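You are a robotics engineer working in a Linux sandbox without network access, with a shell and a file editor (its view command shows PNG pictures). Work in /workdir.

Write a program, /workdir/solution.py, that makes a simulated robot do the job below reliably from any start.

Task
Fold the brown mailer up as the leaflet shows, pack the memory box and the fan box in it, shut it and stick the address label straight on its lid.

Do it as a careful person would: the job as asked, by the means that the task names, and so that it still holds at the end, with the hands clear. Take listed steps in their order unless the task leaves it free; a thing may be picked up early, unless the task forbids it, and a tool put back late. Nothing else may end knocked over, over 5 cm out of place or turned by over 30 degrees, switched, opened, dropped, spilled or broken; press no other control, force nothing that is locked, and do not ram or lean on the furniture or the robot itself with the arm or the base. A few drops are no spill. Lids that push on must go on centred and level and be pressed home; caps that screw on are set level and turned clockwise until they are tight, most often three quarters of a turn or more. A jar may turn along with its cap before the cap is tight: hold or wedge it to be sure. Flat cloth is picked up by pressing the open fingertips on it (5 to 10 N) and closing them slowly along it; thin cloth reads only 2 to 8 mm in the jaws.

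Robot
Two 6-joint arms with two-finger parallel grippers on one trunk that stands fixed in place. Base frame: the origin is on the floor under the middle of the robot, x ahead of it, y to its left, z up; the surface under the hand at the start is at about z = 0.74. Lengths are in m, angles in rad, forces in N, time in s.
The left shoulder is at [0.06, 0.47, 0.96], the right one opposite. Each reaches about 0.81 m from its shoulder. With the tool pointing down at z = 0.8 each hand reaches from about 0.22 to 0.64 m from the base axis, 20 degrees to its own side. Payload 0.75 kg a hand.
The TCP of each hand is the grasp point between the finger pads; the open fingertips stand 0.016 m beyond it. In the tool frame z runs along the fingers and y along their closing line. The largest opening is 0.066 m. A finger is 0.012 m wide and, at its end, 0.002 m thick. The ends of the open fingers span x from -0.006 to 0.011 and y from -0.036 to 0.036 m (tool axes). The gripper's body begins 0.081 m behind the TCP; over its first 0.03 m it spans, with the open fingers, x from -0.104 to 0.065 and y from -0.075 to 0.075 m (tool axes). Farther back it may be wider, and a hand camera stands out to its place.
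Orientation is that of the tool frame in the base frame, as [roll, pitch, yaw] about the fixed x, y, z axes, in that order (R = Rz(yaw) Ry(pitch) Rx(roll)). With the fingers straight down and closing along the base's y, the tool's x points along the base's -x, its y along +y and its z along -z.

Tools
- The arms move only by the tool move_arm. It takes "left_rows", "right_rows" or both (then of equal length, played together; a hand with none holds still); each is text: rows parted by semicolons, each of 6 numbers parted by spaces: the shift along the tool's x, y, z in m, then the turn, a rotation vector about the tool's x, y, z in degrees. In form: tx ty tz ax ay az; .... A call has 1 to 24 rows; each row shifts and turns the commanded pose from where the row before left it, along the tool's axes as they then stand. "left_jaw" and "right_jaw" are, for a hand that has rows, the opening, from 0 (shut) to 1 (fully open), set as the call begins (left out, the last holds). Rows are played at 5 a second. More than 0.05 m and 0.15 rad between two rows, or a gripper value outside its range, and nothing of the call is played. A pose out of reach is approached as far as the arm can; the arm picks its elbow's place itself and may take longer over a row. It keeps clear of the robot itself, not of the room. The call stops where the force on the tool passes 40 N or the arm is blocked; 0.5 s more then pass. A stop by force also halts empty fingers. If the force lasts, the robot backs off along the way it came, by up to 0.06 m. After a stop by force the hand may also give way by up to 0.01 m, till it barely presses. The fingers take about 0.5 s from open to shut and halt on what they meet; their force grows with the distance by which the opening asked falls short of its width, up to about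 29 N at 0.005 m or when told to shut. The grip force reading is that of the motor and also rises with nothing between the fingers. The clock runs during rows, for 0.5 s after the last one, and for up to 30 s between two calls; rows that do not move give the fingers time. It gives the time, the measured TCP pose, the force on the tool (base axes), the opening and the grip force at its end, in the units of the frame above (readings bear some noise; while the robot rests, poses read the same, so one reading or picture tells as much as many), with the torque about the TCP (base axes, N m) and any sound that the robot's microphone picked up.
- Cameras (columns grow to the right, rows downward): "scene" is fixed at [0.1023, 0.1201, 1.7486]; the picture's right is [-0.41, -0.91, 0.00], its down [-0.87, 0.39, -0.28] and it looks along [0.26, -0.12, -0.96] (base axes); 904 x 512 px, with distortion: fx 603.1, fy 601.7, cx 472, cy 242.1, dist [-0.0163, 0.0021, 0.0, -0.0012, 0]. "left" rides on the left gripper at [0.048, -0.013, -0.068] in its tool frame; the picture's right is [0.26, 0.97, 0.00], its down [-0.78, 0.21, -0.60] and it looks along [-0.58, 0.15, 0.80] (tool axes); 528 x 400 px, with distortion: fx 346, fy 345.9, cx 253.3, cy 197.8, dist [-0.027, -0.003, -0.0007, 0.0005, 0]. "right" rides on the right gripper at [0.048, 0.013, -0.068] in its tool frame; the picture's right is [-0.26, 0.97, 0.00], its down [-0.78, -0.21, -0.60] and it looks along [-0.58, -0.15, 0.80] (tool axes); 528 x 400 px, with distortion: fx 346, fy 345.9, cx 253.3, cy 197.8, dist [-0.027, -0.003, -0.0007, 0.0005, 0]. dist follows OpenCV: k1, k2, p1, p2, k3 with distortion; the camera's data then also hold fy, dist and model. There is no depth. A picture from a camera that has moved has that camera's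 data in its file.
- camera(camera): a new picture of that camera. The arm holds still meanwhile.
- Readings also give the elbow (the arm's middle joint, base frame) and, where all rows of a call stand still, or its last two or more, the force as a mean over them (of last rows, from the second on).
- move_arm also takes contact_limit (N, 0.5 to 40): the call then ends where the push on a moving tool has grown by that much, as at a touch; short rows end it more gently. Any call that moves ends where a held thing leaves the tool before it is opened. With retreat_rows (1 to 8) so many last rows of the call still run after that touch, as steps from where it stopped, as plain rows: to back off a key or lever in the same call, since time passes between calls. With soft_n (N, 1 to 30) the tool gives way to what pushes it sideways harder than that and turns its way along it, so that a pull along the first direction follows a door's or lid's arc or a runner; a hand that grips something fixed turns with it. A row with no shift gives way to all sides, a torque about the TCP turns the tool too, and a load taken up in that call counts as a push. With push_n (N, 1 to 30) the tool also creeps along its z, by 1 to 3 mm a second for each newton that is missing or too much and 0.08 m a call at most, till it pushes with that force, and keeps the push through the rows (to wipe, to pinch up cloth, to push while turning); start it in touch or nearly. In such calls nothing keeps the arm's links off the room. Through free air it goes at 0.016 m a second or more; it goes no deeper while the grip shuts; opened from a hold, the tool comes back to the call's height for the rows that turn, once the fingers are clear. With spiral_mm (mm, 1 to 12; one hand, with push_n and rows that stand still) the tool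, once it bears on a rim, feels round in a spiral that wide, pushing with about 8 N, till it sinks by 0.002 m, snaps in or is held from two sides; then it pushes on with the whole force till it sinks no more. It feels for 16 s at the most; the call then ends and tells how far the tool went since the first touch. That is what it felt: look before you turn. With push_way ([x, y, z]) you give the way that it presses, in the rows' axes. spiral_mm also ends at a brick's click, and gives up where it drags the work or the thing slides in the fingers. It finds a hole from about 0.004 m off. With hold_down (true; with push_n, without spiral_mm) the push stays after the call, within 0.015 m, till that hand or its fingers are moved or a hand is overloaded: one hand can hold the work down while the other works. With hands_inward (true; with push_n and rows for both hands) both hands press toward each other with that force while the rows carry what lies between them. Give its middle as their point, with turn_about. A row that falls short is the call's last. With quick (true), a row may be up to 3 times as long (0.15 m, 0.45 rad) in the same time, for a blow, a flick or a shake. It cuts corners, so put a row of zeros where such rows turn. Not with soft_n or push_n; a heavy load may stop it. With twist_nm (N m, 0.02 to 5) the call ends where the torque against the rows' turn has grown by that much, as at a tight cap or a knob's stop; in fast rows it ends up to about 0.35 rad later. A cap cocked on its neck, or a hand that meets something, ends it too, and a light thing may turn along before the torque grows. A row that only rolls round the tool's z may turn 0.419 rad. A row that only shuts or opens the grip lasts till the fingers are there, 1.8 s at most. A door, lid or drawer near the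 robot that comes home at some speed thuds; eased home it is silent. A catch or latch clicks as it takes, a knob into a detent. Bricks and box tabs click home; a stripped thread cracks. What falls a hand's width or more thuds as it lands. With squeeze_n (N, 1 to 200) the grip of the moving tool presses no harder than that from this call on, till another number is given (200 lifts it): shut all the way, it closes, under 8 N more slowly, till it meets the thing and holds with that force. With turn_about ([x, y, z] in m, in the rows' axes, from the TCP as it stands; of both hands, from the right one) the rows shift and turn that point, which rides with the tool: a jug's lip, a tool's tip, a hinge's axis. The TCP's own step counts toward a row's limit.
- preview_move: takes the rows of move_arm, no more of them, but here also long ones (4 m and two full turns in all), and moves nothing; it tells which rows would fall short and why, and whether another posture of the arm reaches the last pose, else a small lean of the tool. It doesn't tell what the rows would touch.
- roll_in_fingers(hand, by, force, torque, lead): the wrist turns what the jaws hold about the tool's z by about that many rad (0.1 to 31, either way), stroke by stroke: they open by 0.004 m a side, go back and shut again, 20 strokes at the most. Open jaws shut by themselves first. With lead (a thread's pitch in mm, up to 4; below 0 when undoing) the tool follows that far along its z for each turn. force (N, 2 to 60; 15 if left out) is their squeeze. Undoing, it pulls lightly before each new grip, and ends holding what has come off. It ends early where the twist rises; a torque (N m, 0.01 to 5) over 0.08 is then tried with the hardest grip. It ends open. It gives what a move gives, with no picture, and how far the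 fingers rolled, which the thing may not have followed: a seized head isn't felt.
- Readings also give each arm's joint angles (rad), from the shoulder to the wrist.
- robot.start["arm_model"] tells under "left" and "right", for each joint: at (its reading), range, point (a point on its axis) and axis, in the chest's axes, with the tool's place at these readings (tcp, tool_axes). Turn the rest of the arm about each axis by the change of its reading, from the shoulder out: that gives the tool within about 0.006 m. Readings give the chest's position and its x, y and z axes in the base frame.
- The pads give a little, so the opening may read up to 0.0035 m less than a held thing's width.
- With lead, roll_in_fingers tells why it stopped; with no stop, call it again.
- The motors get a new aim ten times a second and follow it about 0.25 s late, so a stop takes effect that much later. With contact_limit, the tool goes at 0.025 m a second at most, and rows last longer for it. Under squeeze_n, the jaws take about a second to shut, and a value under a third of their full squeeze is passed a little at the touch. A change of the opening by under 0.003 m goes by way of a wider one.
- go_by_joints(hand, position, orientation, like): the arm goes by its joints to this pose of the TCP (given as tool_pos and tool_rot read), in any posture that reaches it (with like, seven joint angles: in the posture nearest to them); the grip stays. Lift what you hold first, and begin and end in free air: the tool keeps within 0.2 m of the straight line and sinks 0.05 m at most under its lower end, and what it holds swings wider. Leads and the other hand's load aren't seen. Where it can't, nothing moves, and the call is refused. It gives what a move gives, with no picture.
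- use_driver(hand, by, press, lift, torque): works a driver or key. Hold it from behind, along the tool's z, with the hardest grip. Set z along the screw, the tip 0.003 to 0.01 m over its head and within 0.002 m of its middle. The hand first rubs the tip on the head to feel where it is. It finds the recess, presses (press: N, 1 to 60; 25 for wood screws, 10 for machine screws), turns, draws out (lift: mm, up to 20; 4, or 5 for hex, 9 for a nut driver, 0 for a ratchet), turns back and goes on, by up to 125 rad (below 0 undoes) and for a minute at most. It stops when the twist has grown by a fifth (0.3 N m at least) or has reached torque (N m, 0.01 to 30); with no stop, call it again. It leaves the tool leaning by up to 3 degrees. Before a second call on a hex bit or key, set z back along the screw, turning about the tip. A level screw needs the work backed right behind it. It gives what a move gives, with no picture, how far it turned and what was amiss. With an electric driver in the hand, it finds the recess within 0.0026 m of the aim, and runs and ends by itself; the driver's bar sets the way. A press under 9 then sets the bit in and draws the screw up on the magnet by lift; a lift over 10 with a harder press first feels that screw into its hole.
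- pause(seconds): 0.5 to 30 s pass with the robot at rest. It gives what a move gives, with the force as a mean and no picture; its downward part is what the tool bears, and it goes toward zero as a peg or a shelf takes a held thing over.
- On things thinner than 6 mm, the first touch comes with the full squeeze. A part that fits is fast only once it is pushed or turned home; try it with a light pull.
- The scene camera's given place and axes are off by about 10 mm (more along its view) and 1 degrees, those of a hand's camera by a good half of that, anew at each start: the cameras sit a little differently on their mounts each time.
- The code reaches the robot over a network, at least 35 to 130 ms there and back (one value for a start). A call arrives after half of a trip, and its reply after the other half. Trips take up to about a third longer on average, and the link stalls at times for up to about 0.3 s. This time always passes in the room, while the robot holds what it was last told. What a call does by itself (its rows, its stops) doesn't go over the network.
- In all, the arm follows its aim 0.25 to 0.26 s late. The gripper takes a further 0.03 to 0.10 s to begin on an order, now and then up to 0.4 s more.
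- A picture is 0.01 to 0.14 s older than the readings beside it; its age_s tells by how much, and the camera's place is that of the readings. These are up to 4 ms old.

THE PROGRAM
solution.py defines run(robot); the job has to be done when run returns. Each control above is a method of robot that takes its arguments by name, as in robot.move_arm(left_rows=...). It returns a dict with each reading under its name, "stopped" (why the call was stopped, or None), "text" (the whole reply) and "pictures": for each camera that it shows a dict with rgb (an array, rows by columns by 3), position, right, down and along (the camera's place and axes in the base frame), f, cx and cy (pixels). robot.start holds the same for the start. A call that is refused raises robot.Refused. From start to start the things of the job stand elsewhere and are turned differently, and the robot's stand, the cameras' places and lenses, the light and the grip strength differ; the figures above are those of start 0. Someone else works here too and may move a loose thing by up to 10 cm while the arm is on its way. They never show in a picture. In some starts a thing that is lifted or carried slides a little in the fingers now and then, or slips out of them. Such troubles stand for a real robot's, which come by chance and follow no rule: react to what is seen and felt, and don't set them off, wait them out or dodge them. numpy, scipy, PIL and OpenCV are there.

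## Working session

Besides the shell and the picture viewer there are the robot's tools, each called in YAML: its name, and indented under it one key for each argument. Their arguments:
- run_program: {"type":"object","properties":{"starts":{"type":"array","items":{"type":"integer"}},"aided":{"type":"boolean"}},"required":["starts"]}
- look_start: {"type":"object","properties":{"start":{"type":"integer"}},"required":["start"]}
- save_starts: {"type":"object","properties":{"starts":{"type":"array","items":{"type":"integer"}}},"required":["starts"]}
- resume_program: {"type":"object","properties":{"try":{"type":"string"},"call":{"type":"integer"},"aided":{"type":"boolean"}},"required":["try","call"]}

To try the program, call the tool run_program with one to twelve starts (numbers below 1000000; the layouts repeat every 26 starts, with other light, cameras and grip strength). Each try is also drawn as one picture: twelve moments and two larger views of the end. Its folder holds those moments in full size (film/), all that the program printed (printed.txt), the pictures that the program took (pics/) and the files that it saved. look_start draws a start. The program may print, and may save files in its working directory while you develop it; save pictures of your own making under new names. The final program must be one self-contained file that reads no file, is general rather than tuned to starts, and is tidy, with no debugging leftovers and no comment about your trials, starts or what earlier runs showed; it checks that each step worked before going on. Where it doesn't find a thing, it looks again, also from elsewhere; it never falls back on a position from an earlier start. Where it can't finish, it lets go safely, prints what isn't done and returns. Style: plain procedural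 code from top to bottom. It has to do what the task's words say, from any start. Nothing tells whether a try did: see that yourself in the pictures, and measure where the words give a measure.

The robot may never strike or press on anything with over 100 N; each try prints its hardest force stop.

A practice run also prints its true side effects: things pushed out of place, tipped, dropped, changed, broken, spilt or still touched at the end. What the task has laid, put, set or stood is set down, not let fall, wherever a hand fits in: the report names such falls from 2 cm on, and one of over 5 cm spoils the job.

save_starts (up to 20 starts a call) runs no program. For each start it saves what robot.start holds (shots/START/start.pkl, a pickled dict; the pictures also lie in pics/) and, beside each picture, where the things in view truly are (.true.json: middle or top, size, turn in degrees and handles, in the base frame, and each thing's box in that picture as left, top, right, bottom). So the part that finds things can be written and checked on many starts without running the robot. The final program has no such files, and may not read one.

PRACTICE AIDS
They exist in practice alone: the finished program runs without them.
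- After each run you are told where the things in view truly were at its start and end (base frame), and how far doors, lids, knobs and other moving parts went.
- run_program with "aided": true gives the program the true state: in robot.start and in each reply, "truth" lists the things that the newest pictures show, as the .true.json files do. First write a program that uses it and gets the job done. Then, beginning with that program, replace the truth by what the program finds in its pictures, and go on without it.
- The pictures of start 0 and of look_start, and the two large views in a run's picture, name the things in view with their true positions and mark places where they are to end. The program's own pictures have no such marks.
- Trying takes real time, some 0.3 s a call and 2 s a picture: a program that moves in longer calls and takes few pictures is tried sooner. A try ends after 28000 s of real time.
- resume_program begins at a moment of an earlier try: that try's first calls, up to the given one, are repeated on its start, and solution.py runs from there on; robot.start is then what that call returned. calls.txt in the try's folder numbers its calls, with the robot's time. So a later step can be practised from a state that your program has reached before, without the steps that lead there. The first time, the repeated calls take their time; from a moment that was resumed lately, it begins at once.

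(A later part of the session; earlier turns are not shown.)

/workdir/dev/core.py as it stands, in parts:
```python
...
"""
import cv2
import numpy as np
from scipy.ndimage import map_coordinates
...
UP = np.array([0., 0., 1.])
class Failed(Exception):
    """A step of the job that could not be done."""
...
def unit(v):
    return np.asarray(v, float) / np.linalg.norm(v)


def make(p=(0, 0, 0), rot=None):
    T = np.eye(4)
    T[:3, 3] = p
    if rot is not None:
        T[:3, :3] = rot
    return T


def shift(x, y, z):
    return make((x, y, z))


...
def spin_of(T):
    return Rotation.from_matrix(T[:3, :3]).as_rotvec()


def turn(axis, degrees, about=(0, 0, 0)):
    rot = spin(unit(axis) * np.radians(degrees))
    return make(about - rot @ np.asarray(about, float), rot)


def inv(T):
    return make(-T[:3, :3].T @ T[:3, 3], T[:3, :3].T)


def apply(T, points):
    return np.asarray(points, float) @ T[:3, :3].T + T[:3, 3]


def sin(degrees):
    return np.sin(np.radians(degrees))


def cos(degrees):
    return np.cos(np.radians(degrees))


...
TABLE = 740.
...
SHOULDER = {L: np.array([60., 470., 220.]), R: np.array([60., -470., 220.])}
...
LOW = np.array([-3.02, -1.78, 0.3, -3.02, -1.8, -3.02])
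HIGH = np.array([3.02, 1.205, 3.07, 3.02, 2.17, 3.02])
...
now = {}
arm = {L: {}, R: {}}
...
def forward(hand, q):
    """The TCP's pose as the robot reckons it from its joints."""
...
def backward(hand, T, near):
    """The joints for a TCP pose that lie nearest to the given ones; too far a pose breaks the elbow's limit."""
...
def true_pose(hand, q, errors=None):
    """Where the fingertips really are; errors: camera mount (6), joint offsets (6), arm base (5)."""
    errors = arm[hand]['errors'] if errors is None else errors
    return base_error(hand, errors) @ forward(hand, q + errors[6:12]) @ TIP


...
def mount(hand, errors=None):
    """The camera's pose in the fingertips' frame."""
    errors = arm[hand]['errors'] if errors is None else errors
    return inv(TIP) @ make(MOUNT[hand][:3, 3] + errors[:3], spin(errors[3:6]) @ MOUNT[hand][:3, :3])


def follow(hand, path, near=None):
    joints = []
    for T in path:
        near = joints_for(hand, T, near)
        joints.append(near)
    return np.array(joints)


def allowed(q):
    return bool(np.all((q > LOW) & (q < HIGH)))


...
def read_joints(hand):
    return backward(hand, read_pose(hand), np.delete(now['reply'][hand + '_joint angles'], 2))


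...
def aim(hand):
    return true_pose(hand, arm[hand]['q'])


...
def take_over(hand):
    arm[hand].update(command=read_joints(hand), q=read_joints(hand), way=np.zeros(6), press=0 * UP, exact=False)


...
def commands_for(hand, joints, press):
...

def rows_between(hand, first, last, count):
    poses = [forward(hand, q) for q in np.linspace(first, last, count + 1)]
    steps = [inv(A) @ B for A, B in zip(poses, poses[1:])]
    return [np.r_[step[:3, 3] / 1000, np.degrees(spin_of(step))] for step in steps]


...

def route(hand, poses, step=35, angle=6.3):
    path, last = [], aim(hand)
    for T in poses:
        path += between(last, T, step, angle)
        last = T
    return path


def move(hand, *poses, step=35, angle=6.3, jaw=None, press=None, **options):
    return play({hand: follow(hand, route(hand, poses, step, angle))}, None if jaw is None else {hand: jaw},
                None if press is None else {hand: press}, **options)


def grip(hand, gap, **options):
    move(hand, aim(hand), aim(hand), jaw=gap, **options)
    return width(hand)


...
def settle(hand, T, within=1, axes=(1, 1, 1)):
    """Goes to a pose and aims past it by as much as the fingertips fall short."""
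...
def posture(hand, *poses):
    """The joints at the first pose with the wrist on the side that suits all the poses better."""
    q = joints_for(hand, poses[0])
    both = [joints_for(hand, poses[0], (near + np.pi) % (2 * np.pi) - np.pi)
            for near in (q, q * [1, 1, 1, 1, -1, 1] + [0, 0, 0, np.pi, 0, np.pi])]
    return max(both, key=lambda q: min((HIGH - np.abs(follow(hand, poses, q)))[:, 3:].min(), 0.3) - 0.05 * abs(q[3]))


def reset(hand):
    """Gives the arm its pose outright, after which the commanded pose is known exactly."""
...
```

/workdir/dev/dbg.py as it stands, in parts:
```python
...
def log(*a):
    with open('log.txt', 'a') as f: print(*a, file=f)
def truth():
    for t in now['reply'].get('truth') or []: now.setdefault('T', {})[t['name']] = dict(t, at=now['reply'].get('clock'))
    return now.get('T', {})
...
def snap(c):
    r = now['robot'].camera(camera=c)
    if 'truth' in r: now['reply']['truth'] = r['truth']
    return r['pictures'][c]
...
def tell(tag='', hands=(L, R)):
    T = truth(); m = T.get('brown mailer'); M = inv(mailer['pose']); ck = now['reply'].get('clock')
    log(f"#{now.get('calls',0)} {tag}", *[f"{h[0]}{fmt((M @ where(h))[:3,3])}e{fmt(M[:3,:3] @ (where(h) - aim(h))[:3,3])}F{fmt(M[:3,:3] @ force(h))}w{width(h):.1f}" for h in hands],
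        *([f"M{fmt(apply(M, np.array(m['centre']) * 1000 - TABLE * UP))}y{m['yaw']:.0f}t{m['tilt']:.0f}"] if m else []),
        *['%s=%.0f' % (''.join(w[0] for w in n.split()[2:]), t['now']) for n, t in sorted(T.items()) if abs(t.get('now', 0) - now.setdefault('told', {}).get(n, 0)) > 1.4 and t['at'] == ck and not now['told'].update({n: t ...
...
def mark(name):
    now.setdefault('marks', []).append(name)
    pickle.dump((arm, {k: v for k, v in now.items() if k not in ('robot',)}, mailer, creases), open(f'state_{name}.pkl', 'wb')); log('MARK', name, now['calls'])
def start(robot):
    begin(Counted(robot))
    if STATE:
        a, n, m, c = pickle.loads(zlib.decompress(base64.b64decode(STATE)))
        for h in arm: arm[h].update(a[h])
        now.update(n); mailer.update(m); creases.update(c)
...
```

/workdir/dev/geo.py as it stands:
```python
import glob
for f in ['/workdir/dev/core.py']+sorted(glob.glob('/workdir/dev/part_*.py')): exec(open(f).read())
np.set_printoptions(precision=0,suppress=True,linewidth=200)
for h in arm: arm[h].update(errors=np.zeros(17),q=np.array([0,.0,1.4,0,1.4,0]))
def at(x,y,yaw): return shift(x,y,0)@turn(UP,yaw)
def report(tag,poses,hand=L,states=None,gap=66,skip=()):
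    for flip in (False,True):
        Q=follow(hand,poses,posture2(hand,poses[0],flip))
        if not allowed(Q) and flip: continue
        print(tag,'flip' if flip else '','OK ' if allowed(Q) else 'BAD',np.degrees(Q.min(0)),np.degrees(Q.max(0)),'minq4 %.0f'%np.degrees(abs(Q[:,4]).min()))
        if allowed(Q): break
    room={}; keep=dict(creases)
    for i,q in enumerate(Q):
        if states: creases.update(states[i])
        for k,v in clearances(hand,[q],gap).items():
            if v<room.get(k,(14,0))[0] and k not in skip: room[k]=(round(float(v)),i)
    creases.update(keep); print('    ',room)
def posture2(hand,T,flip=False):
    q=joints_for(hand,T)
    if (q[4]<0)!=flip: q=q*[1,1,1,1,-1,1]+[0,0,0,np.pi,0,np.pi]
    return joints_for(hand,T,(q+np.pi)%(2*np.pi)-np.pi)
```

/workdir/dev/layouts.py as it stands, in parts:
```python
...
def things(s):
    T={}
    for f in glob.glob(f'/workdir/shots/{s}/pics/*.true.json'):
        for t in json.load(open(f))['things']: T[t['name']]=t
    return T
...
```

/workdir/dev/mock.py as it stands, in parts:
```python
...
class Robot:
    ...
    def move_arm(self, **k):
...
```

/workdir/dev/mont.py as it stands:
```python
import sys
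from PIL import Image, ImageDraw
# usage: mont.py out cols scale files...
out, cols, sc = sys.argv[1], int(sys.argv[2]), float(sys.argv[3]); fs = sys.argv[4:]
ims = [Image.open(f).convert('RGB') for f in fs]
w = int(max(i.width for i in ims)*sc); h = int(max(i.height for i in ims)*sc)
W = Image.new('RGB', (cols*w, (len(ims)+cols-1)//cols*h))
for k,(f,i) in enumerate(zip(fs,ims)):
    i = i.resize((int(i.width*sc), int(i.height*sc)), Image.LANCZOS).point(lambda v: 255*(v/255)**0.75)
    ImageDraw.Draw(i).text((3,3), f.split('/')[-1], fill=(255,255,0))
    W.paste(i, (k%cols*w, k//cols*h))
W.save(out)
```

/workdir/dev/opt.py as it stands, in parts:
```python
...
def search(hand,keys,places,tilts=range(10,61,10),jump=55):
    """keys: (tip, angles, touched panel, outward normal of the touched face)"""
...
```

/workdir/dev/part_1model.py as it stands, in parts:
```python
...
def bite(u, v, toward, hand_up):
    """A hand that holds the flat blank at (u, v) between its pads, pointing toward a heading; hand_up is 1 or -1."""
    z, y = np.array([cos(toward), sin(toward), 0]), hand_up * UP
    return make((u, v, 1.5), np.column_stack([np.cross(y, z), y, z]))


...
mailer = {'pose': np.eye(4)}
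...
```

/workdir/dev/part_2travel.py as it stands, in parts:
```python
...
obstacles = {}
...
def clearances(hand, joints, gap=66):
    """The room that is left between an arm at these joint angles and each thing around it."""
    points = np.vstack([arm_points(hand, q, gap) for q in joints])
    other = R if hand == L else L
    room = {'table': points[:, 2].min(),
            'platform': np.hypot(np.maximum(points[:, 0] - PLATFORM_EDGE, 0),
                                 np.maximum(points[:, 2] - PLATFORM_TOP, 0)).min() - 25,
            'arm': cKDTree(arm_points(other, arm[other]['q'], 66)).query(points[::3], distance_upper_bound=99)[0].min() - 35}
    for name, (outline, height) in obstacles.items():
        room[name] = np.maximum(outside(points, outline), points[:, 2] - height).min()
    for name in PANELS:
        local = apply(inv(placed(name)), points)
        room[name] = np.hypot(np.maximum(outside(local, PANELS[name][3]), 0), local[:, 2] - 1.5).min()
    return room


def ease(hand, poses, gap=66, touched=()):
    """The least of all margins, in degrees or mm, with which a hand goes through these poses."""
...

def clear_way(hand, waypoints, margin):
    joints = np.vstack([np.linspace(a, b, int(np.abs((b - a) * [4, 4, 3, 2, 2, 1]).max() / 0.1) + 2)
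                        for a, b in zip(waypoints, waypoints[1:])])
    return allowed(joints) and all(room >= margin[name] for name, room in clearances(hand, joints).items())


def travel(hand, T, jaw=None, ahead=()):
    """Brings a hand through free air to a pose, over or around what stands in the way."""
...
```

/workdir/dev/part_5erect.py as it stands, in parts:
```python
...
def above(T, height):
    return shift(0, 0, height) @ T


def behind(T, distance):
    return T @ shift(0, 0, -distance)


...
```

View /workdir/runs/050_start0/film.png

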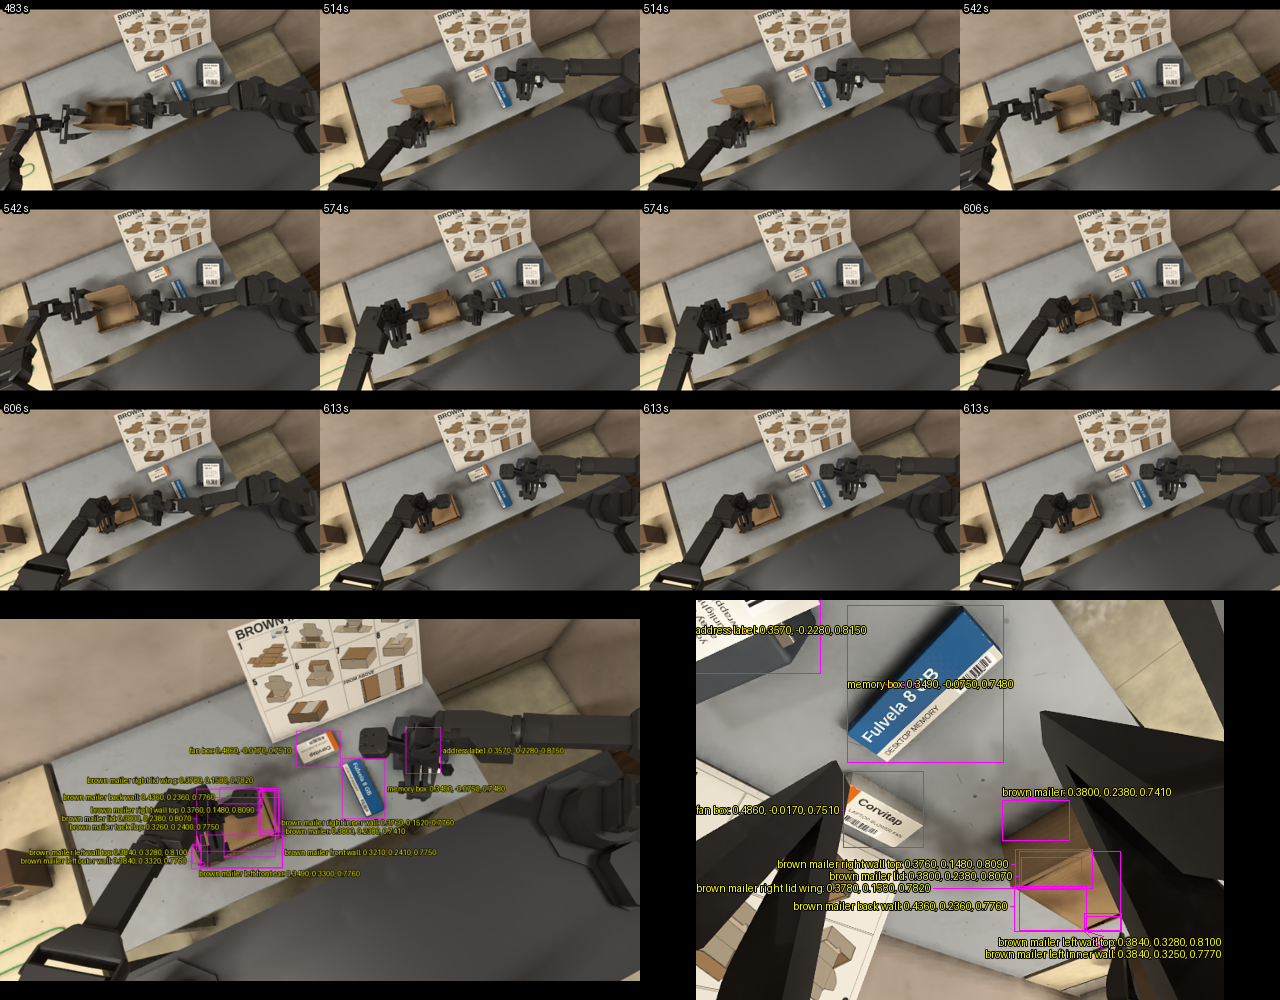

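```bash
cd /workdir; python3 - <<'E'
import json,glob
seen=set()
for s in range(26):
  for c in ['scene','left','right']:
    for t in json.load(open(f'shots/{s}/pics/000_{c}.true.json'))['things']:
        if t['name'] not in seen and not t['name'].startswith('brown mailer '):
            seen.add(t['name']); print(s,c,t)
E
ls start0/pics pics; cat dev/layouts.py; ls runs/00[1-5]*/pics | head -80 | tr '\n' ' '
```

```text
0 scene {'name': 'brown mailer', 'centre': [0.372, 0.244, 0.741], 'size': [0.186, 0.113, 0.003], 'yaw': -90.0, 'tilt': 0, 'foot_top_z': [0.74, 0.743], 'box': [270, 252, 399, 360]}
0 scene {'name': 'memory box', 'centre': [0.349, -0.075, 0.748], 'size': [0.14, 0.046, 0.017], 'yaw': 179.0, 'tilt': 0, 'foot_top_z': [0.74, 0.757], 'box': [485, 197, 543, 282]}
0 scene {'name': 'fan box', 'centre': [0.486, -0.017, 0.751], 'size': [0.095, 0.052, 0.022], 'yaw': 91.0, 'tilt': 0, 'foot_top_z': [0.74, 0.762], 'box': [418, 158, 472, 209]}
0 scene {'name': 'address label', 'centre': [0.357, -0.228, 0.815], 'size': [0.076, 0.114, 0.0], 'yaw': -115.0, 'tilt': 0, 'foot_top_z': [0.814, 0.816], 'box': [574, 179, 622, 218]}
0 scene {'name': 'label feeder', 'centre': [0.381, -0.24, 0.777], 'size': [0.12, 0.118, 0.075], 'yaw': -115.0, 'tilt': 0, 'foot_top_z': [0.74, 0.815], 'box': [555, 163, 634, 214]}
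1 scene {'name': 'mailer leaflet', 'centre': [0.603, -0.158, 0.873], 'size': [0.42, 0.193, 0.265], 'yaw': -88.0, 'tilt': 0, 'foot_top_z': [0.74, 1.005], 'box': [473, -32, 825, 208]}
pics:

start0/pics:
000_left.json
000_left.png
000_right.json
000_right.png
000_scene.json
000_scene.png
exec(open('/workdir/dev/geo.py').read())
import json,glob,pickle,sys
def things(s):
    T={}
    for f in glob.glob(f'/workdir/shots/{s}/pics/*.true.json'):
        for t in json.load(open(f))['things']: T[t['name']]=t
    return T
def rect(t):
    a,b=np.array(t['size'][:2])*500; return apply(shift(t['centre'][0]*1000,t['centre'][1]*1000,0)@turn(UP,t['yaw']),[(a,b,0),(-a,b,0),(-a,-b,0),(a,-b,0)])
if __name__=='__main__':
  tiles=[]; k=4.
  for s in range(26):
    T=things(s); d=pickle.load(open(f'/workdir/shots/{s}/start.pkl','rb'))['pictures']['scene']
    X,Y=np.meshgrid(np.arange(.86,.14,-k/1000),np.arange(.78,-.46,-k/1000),indexing='ij'); P=np.stack([X,Y,X*0+.74],-1)-d['position']
    z=P@d['along']; u=d['f']*(P@d['right'])/z+d['cx']; v=d['f']*(P@d['down'])/z+d['cy']
    im=cv2.remap(d['rgb'],u.astype(np.float32),v.astype(np.float32),cv2.INTER_LINEAR)
    px=lambda P:np.int32(np.c_[(780-P[:,1])/k,(860-P[:,0])/k])
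    m=T['brown mailer']; M=shift(m['centre'][0]*1000,m['centre'][1]*1000,0)@turn(UP,m['yaw'])
    for n in PANELS: cv2.polylines(im,[px(apply(M,np.c_[PANELS[n][3],np.zeros(len(PANELS[n][3]))]))],True,(255,200,0),1)
    for n,c in (('memory box',(0,80,255)),('fan box',(255,255,255)),('address label',(0,255,0)),('label feeder',(255,0,255)),('mailer leaflet',(255,0,0))):
        if n in T: cv2.polylines(im,[px(rect(T[n]))],True,c,2 if 'box' in n else 1)
    cv2.circle(im,(int(1250/k),int(800/k)),int(740/k),(0,255,255),1)
    cv2.putText(im,str(s),(5,20),0,.7,(0,255,0),2); tiles.append(im)
  tiles+=[0*tiles[0]]*4
  cv2.imwrite('/tmp/a.png',np.vstack([np.hstack(tiles[i:i+5]) for i in range(0,len(tiles),5)])[...,::-1])
runs/003_start1/pics: 000_left.json 000_left.png 000_right.json 000_right.png 000_scene.json 000_scene.png 002_right.json 002_right.png 004_right.json 004_right.png 006_right.json 006_right.png 009_right.json 009_right.png 011_right.json 011_right.png  runs/004_start0/pics: 000_left.json 000_left.png 000_right.json 000_right.png 000_scene.json 000_scene.png 002_left.json 002_left.png 004_left.json 004_left.png 006_left.json 006_left.png 009_left.json 009_left.png 011_left.json 011_left.png 013_left.json 013_left.png 015_left.json 015_left.png 018_left.json 018_left.png 022_right.json 022_right.png 024_right.json 024_right.png 027_right.json 027_right.png 030_right.json 030_right.png 031_left.json 031_left.png 033_right.json 033_right.png 036_right.json 036_right.png 037_scene.json 037_scene.png  runs/005_start0/pics: 000_left.json 000_left.png 000_right.json 000_right.png 000_scene.json 000_scene.png 
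```

```bash
cd /workdir && python3 dev/mont.py /tmp/a.png 3 1.0 runs/003_start1/pics/00[2469]_right.png runs/003_start1/pics/011_right.png runs/004_start0/pics/036_right.png; python3 - <<'E'
exec(open('/workdir/dev/layouts.py').read().split("if __name__")[0])
for s in range(26):
    T=things(s); o=[s]
    for n in ('brown mailer','memory box','fan box','address label','label feeder','mailer leaflet'):
        o.append('%4.0f,%4.0f,%4.0f'%(T[n]['centre'][0]*1000,T[n]['centre'][1]*1000,T[n]['yaw']) if n in T else ' '*14)
    print(*o,[T[n]['size'] for n in ('memory box','fan box','address label','label feeder') if n in T and T[n]['size']!=things(0)[n]['size']],sep=' | ')
E
```

```text
0 |  372, 244, -90 |  349, -75, 179 |  486, -17,  91 |  357,-228,-115 |  381,-240,-115 |                | []
1 |  364, 248, -72 |  339, -88, -11 |  404,-174,  10 |  389,-307, -99 |  414,-311, -99 |  603,-158, -88 | []
2 |  467, 465,-115 |  490, 183,  59 |  455,  36,  28 |  409,-125, -90 |  435,-125, -90 |                | []
3 |  366, 288, -98 |  394, -54,  11 |  432,-137,  -2 |  365,-246, -85 |                |                | []
4 |  346, 212, -74 |  476, -24,-115 |  322, -39, -88 |  425,-197,-103 |  451,-203,-103 |  639, -85, -90 | []
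5 |  384, 199, -90 |  370, -95, 172 |  366,-207,-177 |  323,-324, -87 |  349,-323, -87 |  572,-164, -92 | []
6 |  408, 241, -68 |  493, -76, -44 |  365,-134,  62 |  419,-287,-128 |  439,-303,-128 |  686,-153, -91 | []
7 |  473, 372, -47 |  388, 113, -60 |  354, -68, 174 |  415,-206, -98 |  440,-210, -98 |                | []
8 |  467, 271, -20 |  332, 123,  -8 |  409,-127,  44 |  337,-274, -84 |                |                | []
9 |  406, 350, -65 |  517, -26,-107 |  379,  68, -88 |  401,-208, -73 |  426,-201, -73 |                | []
10 |  400, 376,-106 |  443,  29,  96 |  330,  29,  84 |  406,-157, -91 |  432,-158, -91 |                | []
11 |  388, 398, -84 |  396,  76,  -2 |  319,  -3,  -7 |  411,-163, -78 |  436,-158, -78 |                | []
12 |  314, 224, -87 |  409, -40,-161 |  406,-139,  -8 |  331,-268,-101 |  356,-272,-101 |                | []
13 |  327, 325, -94 |  404,  26,-175 |  343,-111, 111 |  437,-230, -91 |  463,-230, -91 |  639, -85, -90 | []
14 |  364, 230, -73 |  393,-115,  10 |  329,-204, 174 |  404,-319, -91 |                |                | []
15 |  359, 376, -85 |  349,  31, 137 |  313,-130,-176 |  345,-279, -94 |  371,-280, -94 |  570,-139, -97 | []
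16 |  455, 312, -78 |  524, -37, 112 |  369,   6, 124 |  476,-197,-104 |                |                | []
17 |  418, 257, -78 |  375, -24,  -9 |  352,-138, 154 |  380,-269, -83 |  405,-266, -83 |  617,-139, -96 | []
18 |  399, 343, -84 |  370,  27,  -4 |  372,-126, 169 |  316,-264, -89 |  342,-263, -89 |  566,-133, -91 | []
19 |  434, 330, -93 |  386,  31,  16 |  453, -97, 169 |  394,-218, -86 |                |                | []
20 |  356, 236, -77 |  280,-250, -92 |  374,-142,   2 |  374,-315,-100 |                |                | []
21 |  353, 404, -97 |  347,  97,-171 |  327, -18,-156 |  342,-154, -78 |  367,-148, -78 |  622, -22, -88 | []
22 |  404, 285, -58 |  356, -13,-111 |  316,-151,  -1 |  386,-273, -93 |  412,-274, -93 |                | []
23 |  391, 336,-102 |  496, -46, -89 |  394, -17,  61 |  440,-218,-100 |                |                | []
24 |  417, 270, -67 |  383, -10, 140 |  524, -45, 158 |  417,-179, -87 |  443,-178, -87 |                | []
25 |  404, 244, -95 |  479,-156,  93 |  366,-147, 158 |  395,-305, -93 |  420,-306, -93 |                | []
```

View /tmp/a.png

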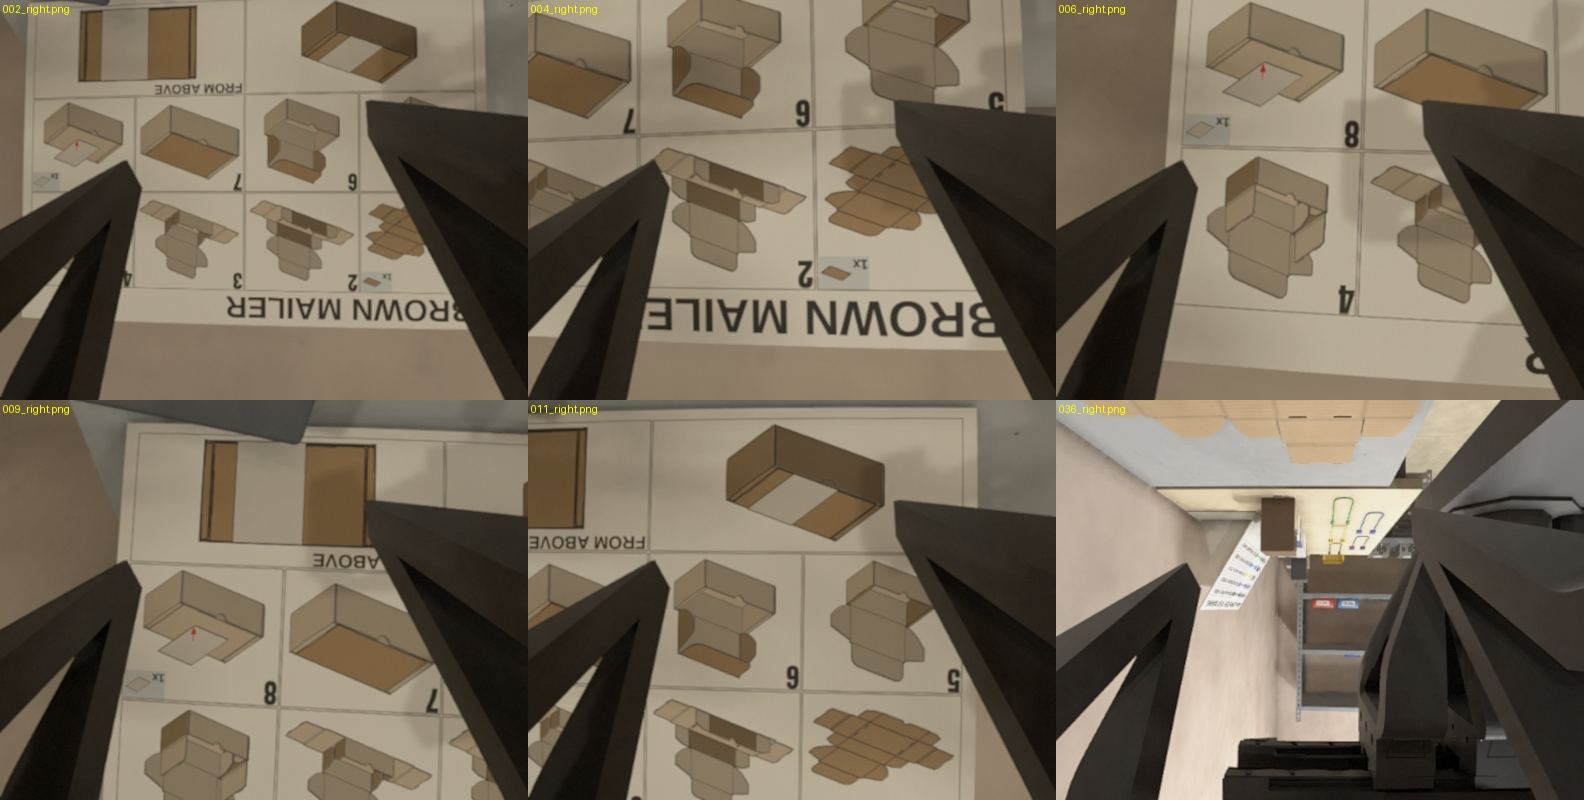

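```bash
cd /workdir && cat > dev/e17.py <<'E'
def true_thing(n):
    t = truth()[n]; return make(np.array(t['centre']) * 1000 - TABLE * UP) @ turn(UP, t['yaw'])
def look_at(hand, target, eye, roll):
    z = unit(np.array(target, float) - eye); x = unit(np.cross(z, (cos(roll), sin(roll), 0)))
    return make(eye, np.column_stack([x, np.cross(z, x), z])) @ inv(mount(hand))
def lab(tag):
    t = truth().get('address label'); tell(tag, [R]); log('    ', t['centre'], t['size'], t['yaw'], t['tilt'], t['foot_top_z'], t['at'] == now['reply'].get('clock'))
def run(robot):
    start(robot); B = true_thing('address label') @ shift(0, 0, -1.5)
    eye = apply(B, (-230, 0, 90))
    travel(L, max((look_at(L, apply(B, (0, 0, 30)), eye, r) for r in range(0, 360, 15)), key=lambda T: ease(L, [T])))
    def at(hold, s, a): return B @ shift(0, s, 0) @ turn((-1, 0, 0), a, (0, -33, 1.5)) @ shift(0, -s, 0) @ hold
    hold = max((bite(5, -46, t, up) for t in (130, 140) for up in (1, -1)), key=lambda h: ease(R, [behind(at(h, 0, 20), 35), at(h, 0, 20), at(h, 90, 35)], 30))
    G = above(at(hold, 0, 20), -3)
    travel(R, above(behind(G, 35), -8), 30); snap(R); snap(L)
    move(R, G, step=6); settle(R, G, 1.5); lab('in')
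    grip(R, 0); snap(R); lab('gripped')
    for s in (20, 55, 95):
        move(R, at(hold, s, 35), step=4); snap(L); lab(s)
    move(R, above(aim(R), 25), step=5); snap(L); lab('up')
    move(R, above(at(hold, 0, 0), 70), step=10); snap(L); snap(R); lab('level'); mark('peeled')
E
dev/b e17 050 shut && FROM=14 python3 dev/mock.py 0 | tail -32 | grep -v ": [01]}$"
```

```text
20:50:53
^^^^^
  File "/workdir/solution.py", line 934, in travel
    try: return _travel(hand, T, *a, **k)
                ~~~~~~~^^^^^^^^^^^^^^^^^^
  File "/workdir/solution.py", line 482, in travel
    raise Failed('the %s hand finds no free way' % hand)
<run_path>.Failed: the left hand finds no free way

NOWAY [ 34.  14. 110.   4.  65. -67.] [ 49.  50.  83. -44. -42. -94.] [{}, {'arm': 20}]
runs/050_start0/state_shut.pkl counter 290 clock 613.1 [['279', '613.1', 's', 'move_arm'], ['280', '613.2', 's', 'camera']]
```

```bash
cd /workdir && python3 - <<'E'
s=open('dev/e17.py').read()
l="    travel(L, max((look_at(L, apply(B, (0, 0, 30)), eye, r) for r in range(0, 360, 15)), key=lambda T: ease(L, [T])))\n"
s=s.replace(l,'').replace("30); snap(R); snap(L)\n","30)\n"+l+"    snap(R); snap(L)\n")
open('dev/e17.py','w').write(s)
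E
dev/b e17 050 shut && FROM=14 python3 dev/mock.py 0 | tail -32 | grep -v ": [01]}$"
```

```text
20:53:55
['shut'] r ['travel', 'travel'] {'platform': -25}
JUMP right [ 65.  14. 121.  48.  10.  16.] [ 67.  15. 123.  86.   4. -14.]
JUMP right [ 67.  15. 123.  86.   4. -14.] [ 68.  16. 126. 179.   5. -98.]
['shut'] r [] {'platform': -25}
['shut'] r ['settle'] {'platform': -25}
['shut'] r ['settle'] {'platform': -25}
['shut'] r ['settle'] {'platform': -25}
['shut'] r ['settle'] {'platform': -25}
['shut'] r ['grip'] {'platform': -25}
['shut'] r [] {'platform': -25}
['shut'] r [] {'platform': -24}
['shut'] r [] {'platform': -11}
['shut'] r [] {'platform': -16}
mock ok 636 s 9 picturesruns/050_start0/state_shut.pkl counter 290 clock 613.1 [['279', '613.1', 's', 'move_arm'], ['280', '613.2', 's', 'camera']]
```

```bash
cd /workdir && cat dev/geo.py | head -8; cat > /tmp/s.py <<'E'
exec(open('/workdir/dev/layouts.py').read().split("if __name__")[0])
exec(open('/workdir/dev/part_2travel.py').read())
mailer['pose']=shift(400,400,0)
arm[L]['q']=np.array([0,0,1.5,0,1.5,0.]);arm[R]['q']=np.array([0,0,1.5,0,1.5,0.])
res={}
for a in (0,20,35,50,65):
  for t in (110,130,145,160):
    for g in (0,12):
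      for up in (1,-1):
        e=[]
        for s in range(26):
            l=things(s)['address label']; B=make(np.array(l['centre'])*1000-TABLE*UP)@turn(UP,l['yaw'])@shift(0,0,-1.5)
            G=B@turn((0,-1,0),g,(10,-46,1.5))@turn((-1,0,0),a,(0,-33,1.5))@bite(10,-46,t,up)
            e.append(ease(R,[G@shift(0,0,-25),G],26))
        res[a,t,g,up]=np.array(e)
for k,v in sorted(res.items(),key=lambda kv:-(kv[1]>0).sum())[:22]: print(k,(v>0).sum(),' '.join('%3d'%max(x,-99) for x in v))
E
python3 /tmp/s.py
```

```text
import glob
for f in ['/workdir/dev/core.py']+sorted(glob.glob('/workdir/dev/part_*.py')): exec(open(f).read())
np.set_printoptions(precision=0,suppress=True,linewidth=200)
for h in arm: arm[h].update(errors=np.zeros(17),q=np.array([0,.0,1.4,0,1.4,0]))
def at(x,y,yaw): return shift(x,y,0)@turn(UP,yaw)
def report(tag,poses,hand=L,states=None,gap=66,skip=()):
    for flip in (False,True):
        Q=follow(hand,poses,posture2(hand,poses[0],flip))
(65, 110, 0, 1) 26  23   4  12   7  13  13  23   9   9  17  10  13  10   9  13   1  10  13   1   7   3   6   5   9   9   9
(65, 110, 0, -1) 26  23   4  13   7  14  12  24  10   8  17  11  13  10   9  13   2  15  12   2   7   3   7   5  10   9   9
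(65, 110, 12, 1) 26  29  15  14  16  23  12  28  22  14  16  13  20  24  20  13  18  11  14  18  18  17  20  17  11  23  15
(65, 110, 12, -1) 26  35  18  30  16  31  13  38  27  14  17  27  21  25  21  14  19  32  14  19  19  18  21  18  27  23  15
(65, 130, 12, 1) 26  12  17   9  21   4  14  12   8  22  29  10  22   6  18  26  16   8  26  10  19  17  16  18   9  16  22
(65, 130, 12, -1) 26  12  16   9  20   4  15  12   8  22  20  10  22   5  18  25  15   8  25  12  18  16  15  17   9  15  22
(65, 145, 12, -1) 26  11  24  26  29  24   9  20  29  23  45  29  39   1  36  32  18  24  32   2  35  21  34  27  29  34  29
(65, 145, 12, 1) 25   9  24  27  29  25   9  22  30  23  46  29  40   0  37  32  18  25  33   1  35  21  35  28  30  35  29
(65, 130, 0, 1) 24   6  21  21  25  19   2  20  24  18  41  23  34  -3  31  28  11  18  29  -3  32  18  30  24  24  29  25
(65, 130, 0, -1) 24   9  21  20  25  18   4  19  22  18  41  22  33   0  30  28  12  17  28   0  32  18  30  24  23  28  25
(65, 160, 12, 1) 24  -2  28  42  33  35   9  16  35  26  40  41  40  -5  43  38  18  42  38   0  39  25  38  32  39  42  34
(65, 160, 12, -1) 24   0  28  43  33  35   9  19  35  25  37  41  41  -4  44  38  18  43  38   0  38  24  37  31  38  44  34
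(65, 145, 0, 1) 23  -6  23  41  28  31   1  17  31  18  43  37  43 -13  39  33   8  41  33  -7  34  20  32  27  34  40  29
(65, 145, 0, -1) 23  -3  23  41  28  31   1  18  31  18  43  37  44 -10  39  32   9  41  32  -7  34  20  31  26  34  39  29
(65, 160, 0, 1) 23 -20  30  35  35  34   2   2  35  22  33  36  33 -18  35  37   8  35  37  -7  36  21  37  33  36  35  36
(65, 160, 0, -1) 23 -21  29  36  30  33   1   7  34  20  27  37  32 -20  33  28   7  36  28  -8  32  21  33  31  36  35  30
(50, 145, 12, 1) 22 -11  17  21  21  30 -10  20  26   6  38  22  40 -17  33  17   0  23  17 -15  18  14  19  21  23  15  20
(50, 160, 12, 1) 22 -19  25  16  21  24  -2  16  22  17  40  18  40 -18  40  35   3  17  35 -12  17  17  19  23  20  40  30
(50, 160, 12, -1) 22 -18  24  40  29  31  -4  16  31  14  38  36  41 -18  39  17   2  40  17 -14  34  16  33  27  34  40  20
(35, 160, 12, 1) 21 -25  22  38  27  29  -7  10  29  14  38  34  31 -25  37  32  -3  38  32 -19  32  11  30  25  32  37  28
(35, 160, 12, -1) 21 -25  21  37  26  28 -12  12  28  10  31  33  39 -25  36  31  -7  37  31 -24  31   7  29  24  31  36  27
(50, 110, 12, 1) 21   2  22  27  13  18  -5  29  19  -3   7  25  13  -5  18  12  -2  29  12  -5  18  17   1  21  16  19  17
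```

```bash
cd /workdir && python3 - <<'E'
s=open('dev/core.py').read()
a=s.index('def rows_between'); b=s.index('def route(')
s=s[:a]+'''def rows_through(hand, commands):
    poses = [forward(hand, q) for q in commands]
    steps = [inv(A) @ B for A, B in zip(poses, poses[1:])]
    return [np.r_[step[:3, 3] / 1000, np.degrees(spin_of(step))] for step in steps]


def rows_needed(hand, first, last):
    count = int(np.abs(last - first).max() / 0.2) + 1
    while any(np.linalg.norm(row[:3]) > 0.042 or np.linalg.norm(row[3:]) > 8.2
              for row in rows_through(hand, np.linspace(first, last, count + 1))):
        count += 1
    return count


def send(commands, jaws, options):
    """Plays joint commands as rows. A stop makes both arms forget their command, and with it their push."""
    steps = {hand: [path[0]] for hand, path in commands.items()}
    for i in range(min(map(len, commands.values())) - 1):
        count = max(rows_needed(hand, *path[i:i + 2]) for hand, path in commands.items())
        for hand, path in commands.items():
            steps[hand] += list(np.linspace(*path[i:i + 2], count + 1)[1:])
    total = min(map(len, steps.values()))
    for first in range(0, total - 1, 24):
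        call = {hand + '_jaw': float(np.clip(gap / 66, 0, 1)) for hand, gap in jaws.items() if not first}
        for hand in steps:
            rows = rows_through(hand, steps[hand][first:first + 25])
            call[hand + '_rows'] = ';'.join(' '.join('%.6f' % v for v in row) for row in rows)
        reply = now['reply'] = now['robot'].move_arm(**call, **options)
        trouble = reply['stopped'] or next((key for key in reply if 'out of reach' in key), None)
        if trouble and 'held thing' in trouble:
            row = re.search(r'row (\\d+)', trouble)
            done = min(first + (int(row[1]) if row else 24), total - 1)
            return send({hand: [read_joints(hand), *steps.get(hand, [arm[hand]['command']] * total)[done:]]
                         for hand in arm}, {}, {})
        if trouble:
            for hand in arm:
                take_over(hand)
            raise Failed(trouble)
    for hand in commands:
        a = arm[hand]
        if abs(read_joints(hand)[3] - a['q'][3]) > np.pi / 2:
            a.update({key: backward(hand, forward(hand, a[key]), read_joints(hand)) for key in ('q', 'command')})


def play(joints, jaws=None, presses=None, **options):
    """Takes the arms through equally long lists of joint angles."""
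    for hand, path in joints.items():
        if not allowed(path):
            raise Failed('the %s arm does not reach' % hand)
    send({hand: commands_for(hand, path, (presses or {}).get(hand, arm[hand]['press']))
          for hand, path in joints.items()}, jaws or {}, options)


'''+s[b:]
s=s.replace("import cv2\n","import re\n\nimport cv2\n",1)
s=s.replace("    return play({hand: follow(hand, route(hand, poses, step, angle))}, None if jaw is None else {hand: jaw},\n                None","    play({hand: follow(hand, route(hand, poses, step, angle))}, None if jaw is None else {hand: jaw},\n         None")
open('dev/core.py','w').write(s)

s=open('dev/part_2travel.py').read()
a=s.index('def clear_way')
s=s[:a]+'''def span(first, last):
    return np.abs((last - first) * [4, 4, 3, 2, 2, 1]).max()


def clear_way(hand, waypoints, margin):
    joints = np.vstack([np.linspace(a, b, int(span(a, b) / 0.1) + 2) for a, b in zip(waypoints, waypoints[1:])])
    return allowed(joints) and all(room >= margin[name] for part in (joints[::4], joints)
                                   for name, room in clearances(hand, part).items())


def ways_out(hand, q):
    """Chains of joint angles that lead from a pose back along the fingers, then up and toward the shoulder."""
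    chains = []
    for back in (0, 70):
        P = true_pose(hand, q) @ shift(0, 0, -back)
        for height, draw in [(0, 0)] + [(h, d) for h in (70, 130, 200, 280, 340) for d in (0, 0.2, 0.4)]:
            if draw or height == 0 or height > P[2, 3]:
                over = make(draw * (SHOULDER[hand] - P[:3, 3]) * (1, 1, 0) + max(0, height - P[2, 3]) * UP) @ P
                chain = np.clip(follow(hand, [P, over], q), LOW + 0.05, HIGH - 0.05)
                if chain[:, 2].min() > min(q[2] - 0.03, 1):
                    chains.append([q, *chain])
    return chains


def find_way(hand, start, goal):
    margin = {name: min(18, room - 3) for name, room in clearances(hand, [start, goal]).items()}
    outs, ins = ([chain for chain in ways_out(hand, q) if clear_way(hand, chain, margin)] for q in (start, goal))
    ways = sorted((a + b[::-1] for a in outs for b in ins), key=lambda way: sum(map(span, way, way[1:])))
    for way in ways[:60] + ways[60::7]:
        if clear_way(hand, way[2:4], margin):
            return way
    for way in ways[::5]:
        for lean in (-0.3, -0.7):
            high = [np.r_[q[0], lean, 1.7, q[3:]] for q in way[2:4]]
            if clear_way(hand, [way[2], *high, way[3]], margin):
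                return way[:3] + high + way[3:]
    raise Failed('the %s hand finds no free way' % hand)


def travel(hand, T, jaw=None, ahead=()):
    """Brings a hand through free air to a pose, over or around what stands in the way."""
    if not arm[hand]['exact']:
        reset(hand)
    goal = posture(hand, T, *ahead)
    for _ in range(3):
        way = find_way(hand, arm[hand]['q'], goal)
        way = [q for q, before in zip(way[1:], way) if span(q, before) > 1e-3] or [goal]
        play({hand: np.array(way)}, None if jaw is None else {hand: jaw}, {hand: 0 * UP})
        if span(arm[hand]['q'], goal) < 0.1:
            return
    raise Failed('the %s wrist does not turn over' % hand)
'''
s=s.replace("0)).min() - 25,","0)).min() - 12,")
open('dev/part_2travel.py','w').write(s)

s=open('dev/e17.py').read()
a=s.index('def run')
s=s[:a]+'''def run(robot):
    start(robot); B = true_thing('address label'); al = 55
    obstacles['feeder'] = (apply(B, [(60, -33, 0), (60, 85, 0), (-60, 85, 0), (-60, -33, 0)]), 75)
    eye = apply(B, (-230, -20, 60))
    def at(a, gap, up):
        end = np.array([5, -33 - 24 * cos(a), 24 * sin(a)])
        return B @ make(end) @ turn((-1, 0, 0), al) @ shift(0, 0, gap / 2 - 1.5) @ bite(0, 11, 120, up)
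    up = max((1, -1), key=lambda up: ease(R, [at(0, 40, up), at(al, 0, up)], 40, ['feeder']))
    travel(R, B @ shift(0, -15, 25) @ inv(B) @ at(0, 44, up), 44)
    travel(L, max((look_at(L, apply(B, (0, -20, 30)), eye, r) for r in range(0, 360, 15)), key=lambda T: ease(L, [T])))
    move(R, above(aim(R), -27), step=6); settle(R, at(-5, 44, up), 1.5); lab('in'); snap(L); snap(R)
    move(R, *[at(a, 44, up) for a in np.linspace(5, 40, 6)]); lab('lifted'); snap(L)
    move(R, at(al, 0, up), step=8, jaw=0); grip(R, 0); snap(L); snap(R); lab('gripped')
    hold = inv(B @ turn((-1, 0, 0), al, (0, -33, 0))) @ aim(R)
    def peel(s, a): return B @ turn((-1, 0, 0), a, (0, s - 33, 0)) @ hold
    for a, b in ((0, 45), (45, 95)):
        move(R, *[peel(s, al - s / 5) for s in np.linspace(a, b, 8)], step=4); snap(L); lab(b)
    move(R, above(aim(R), 25), step=5); snap(L); lab('up')
    move(R, above(peel(0, 0), 130), step=10); snap(L); snap(R); lab('level'); mark('peeled')
'''
open('dev/e17.py','w').write(s)
E
dev/b e17 050 shut && time FROM=14 python3 dev/mock.py 0 | tail -32 | grep -v ": [01]}$"
```

```text
20:54:55
JUMP right [  58.    4.  129.   92.    9. -104.] [  59.    4.  132.  141.    6. -153.]
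JUMP right [  59.    4.  132.  141.    6. -153.] [  60.    4.  135.  193.    8. -206.]
              ~~~~~~~^^^^^^^^^^^^^^^^^^
  File "/workdir/solution.py", line 520, in travel
    way = find_way(hand, arm[hand]['q'], goal)
  File "/workdir/solution.py", line 511, in find_way
    raise Failed('the %s hand finds no free way' % hand)
<run_path>.Failed: the right hand finds no free way

NOWAY [  60.    3.  146.  263.   28. -282.] [  60.    3.  146.   83.  -28. -102.] [{'platform': 24}, {'platform': 23}]
runs/050_start0/state_shut.pkl counter 290 clock 613.1 [['279', '613.1', 's', 'move_arm'], ['280', '613.2', 's', 'camera']]

real	0m3.483s
user	0m3.375s
sys	0m0.143s
```

```bash
cd /workdir && python3 - <<'E'
s=open('dev/part_2travel.py').read()
s=s.replace('''def clear_way(hand, waypoints, margin):
''','''def squared(waypoints):
    """The same way, but the wrist bends through straight while the other joints stand still."""
    way = [waypoints[0]]
    for a, b in zip(waypoints, waypoints[1:]):
        if a[4] * b[4] < 0:
            straight = a + (b - a) * a[4] / (a[4] - b[4])
            way += [straight + np.eye(6)[4] * 0.2 * np.sign(q[4]) for q in (a, b)]
        if span(a, b) > 1e-3 or len(way) == 1:
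            way.append(b)
    return way


def clear_way(hand, waypoints, margin):
    waypoints = squared(waypoints)
''')
s=s.replace('''        way = find_way(hand, arm[hand]['q'], goal)
        way = [q for q, before in zip(way[1:], way) if span(q, before) > 1e-3] or [goal]
        play({hand: np.array(way)},''','''        way = squared(find_way(hand, arm[hand]['q'], goal))
        play({hand: np.array(way[1:])},''')
open('dev/part_2travel.py','w').write(s)
s=open('dev/e17.py').read()
s=s.replace("al = 55\n","al = 55; reset(R); reset(L)\n")
open('dev/e17.py','w').write(s)
E
dev/b e17 050 shut && time FROM=14 python3 dev/mock.py 0 | tail -32 | grep -v ": [01]}$"
```

```text
20:57:13
['shut'] r [] {'platform': 4}
mock ok 639 s 10 picturesruns/050_start0/state_shut.pkl counter 290 clock 613.1 [['279', '613.1', 's', 'move_arm'], ['280', '613.2', 's', 'camera']]

real	0m4.643s
user	0m4.176s
sys	0m0.218s
```

resume_program:
  try: "050_start0"
  call: 279
  aided: true

```text
start 0: the program ran to its end; ended at 646 s after 26 calls; force stops 0; side effects: ship label is still touched; picture: runs/051_start0/film.png
truly, at the start (base frame, m): brown mailer middle [0.372, 0.244, 0.741], turned -90.0 degrees; memory box middle [0.349, -0.075, 0.748], turned 179.0 degrees; brown mailer inside top [0.376, 0.244, 0.743], turned -90.0 degrees; fan box middle [0.486, -0.017, 0.751], turned 91.0 degrees; address label middle [0.357, -0.228, 0.815], turned -115.0 degrees; brown mailer back wall middle [0.463, 0.244, 0.741], turned to -0.0 degrees (shut 90.0, open 0.0); brown mailer right back ear middle [0.462, 0.129, 0.741], turned to 0.0 degrees (shut 90.0, open 0.0); brown mailer lid middle [0.552, 0.244, 0.741], turned to -0.0 degrees (shut 90.0, open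 0.0); brown mailer left back ear middle [0.461, 0.359, 0.741], turned to 0.0 degrees (shut 90.0, open 0.0); brown mailer right outer wall middle [0.373, 0.116, 0.741], turned to -0.0 degrees (shut 90.0, open 0.0); brown mailer right inner wall middle [0.373, 0.042, 0.741], turned to 0.0 degrees (shut 90.0, open 0.0); brown mailer left outer wall middle [0.372, 0.371, 0.741], turned to -0.0 degrees (shut 90.0, open 0.0); brown mailer front wall middle [0.282, 0.243, 0.741], turned to 0.0 degrees (shut 90.0, open 0.0); label feeder middle [0.381, -0.24, 0.777], turned -115.0 degrees; brown mailer right lid wing middle [0.552, 0.137, 0.741], turned to 0.0 degrees (shut 90.0, open 0.0); brown mailer left lid wing middle [0.551, 0.351, 0.741], turned to 0.0 degrees (shut 90.0, open 0.0)
truly, at the end (base frame, m): brown mailer middle [0.38, 0.238, 0.741], turned -92.0 degrees; memory box middle [0.349, -0.075, 0.748], turned 179.0 degrees; fan box middle [0.486, -0.017, 0.751], turned 91.0 degrees; address label middle [0.351, -0.225, 0.931], turned -116.0 degrees; label feeder middle [0.381, -0.24, 0.777], turned -115.0 degrees; brown mailer right wall top middle [0.376, 0.148, 0.809], turned to 94.0 degrees (shut 90.0, open 0.0); mailer leaflet middle [0.64, -0.133, 0.873], turned -91.0 degrees; brown mailer right outer wall middle [0.376, 0.145, 0.776], turned to 89.6 degrees (shut 90.0, open 0.0); brown mailer lid middle [0.38, 0.238, 0.807], turned to 91.0 degrees (shut 90.0, open 0.0); brown mailer back wall middle [0.436, 0.236, 0.776], turned to 91.1 degrees (shut 90.0, open 0.0); brown mailer front wall middle [0.321, 0.241, 0.775], turned to 85.0 degrees (shut 90.0, open 0.0); brown mailer left wall top middle [0.384, 0.328, 0.81], turned to 78.0 degrees (shut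 90.0, open 0.0); brown mailer left inner wall middle [0.384, 0.325, 0.777], turned to 101.3 degrees (shut 90.0, open 0.0)
truly, parts that move: brown mailer back wall turns from 90 (shut) to 0 (open) degrees: -0 at the start, -0 to 91.1 on the way, 91.1 at the end; brown mailer right back ear turns from 90 (shut) to 0 (open) degrees: 0 at the start, 0 to 89.5 on the way, 89.5 at the end; brown mailer lid turns from 90 (shut) to 0 (open) degrees: -0 at the start, -0 to 91 on the way, 91 at the end; brown mailer left back ear turns from 90 (shut) to 0 (open) degrees: 0 at the start, 0 to 0 on the way, 0 at the end; brown mailer right outer wall turns from 90 (shut) to 0 (open) degrees: -0 at the start, -0 to 89.7 on the way, 89.6 at the end; brown mailer right inner wall turns from 90 (shut) to 0 (open) degrees: 0 at the start, 0 to 92 on the way, 85.4 at the end; brown mailer left outer wall turns from 90 (shut) to 0 (open) degrees: -0 at the start, -0 to 89.7 on the way, 89.7 at the end; brown mailer front wall turns from 90 (shut) to 0 (open) degrees: 0 at the start, 0 to 85.6 on the way, 85 at the end
```

```bash
cd /workdir && dev/r 4 0.75
```

```text
runs/051_start0 21:02:04
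#299 in r(456,-37,79)e(-3,-0,1)F(-0,0,2)w44.1 M(0,0,1)y-92t0
     [0.357, -0.228, 0.817] [0.076, 0.114, 0.0] -115.0 0 [0.815, 0.819] True
#302 lifted r(460,-35,93)e(-0,-1,-1)F(-1,-2,-2)w44.3 M(0,0,1)y-92t0
     [0.359, -0.229, 0.824] [0.076, 0.114, 0.0] -115.0 0 [0.815, 0.833] True
#307 gripped r(455,-39,91)e(0,7,5)F(2,2,10)w0.4 M(0,0,1)y-92t0
     [0.363, -0.23, 0.831] [0.076, 0.114, 0.0] -117.0 0 [0.815, 0.846] True
#309 45 r(460,-34,116)e(-0,1,-1)F(-4,3,-6)w0.3 M(0,0,1)y-92t0
     [0.366, -0.233, 0.843] [0.076, 0.114, 0.0] -116.0 29 [0.815, 0.87] True
#311 95 r(461,-32,138)e(-1,0,-1)F(-1,2,4)w0.3 M(0,0,1)y-92t0
     [0.362, -0.231, 0.852] [0.076, 0.114, 0.0] -116.0 42 [0.815, 0.889] True
#313 up r(459,-33,161)e(-2,-1,-2)F(1,1,-6)w0.3 M(0,0,1)y-92t0
     [0.358, -0.228, 0.872] [0.076, 0.114, 0.0] -116.0 48 [0.831, 0.913] True
#316 level r(453,-51,203)e(-0,0,-2)F(5,-1,3)w0.3 M(0,0,1)y-92t0
     [0.351, -0.225, 0.931] [0.076, 0.114, 0.0] -116.0 17 [0.918, 0.943] True
MARK peeled 316
```

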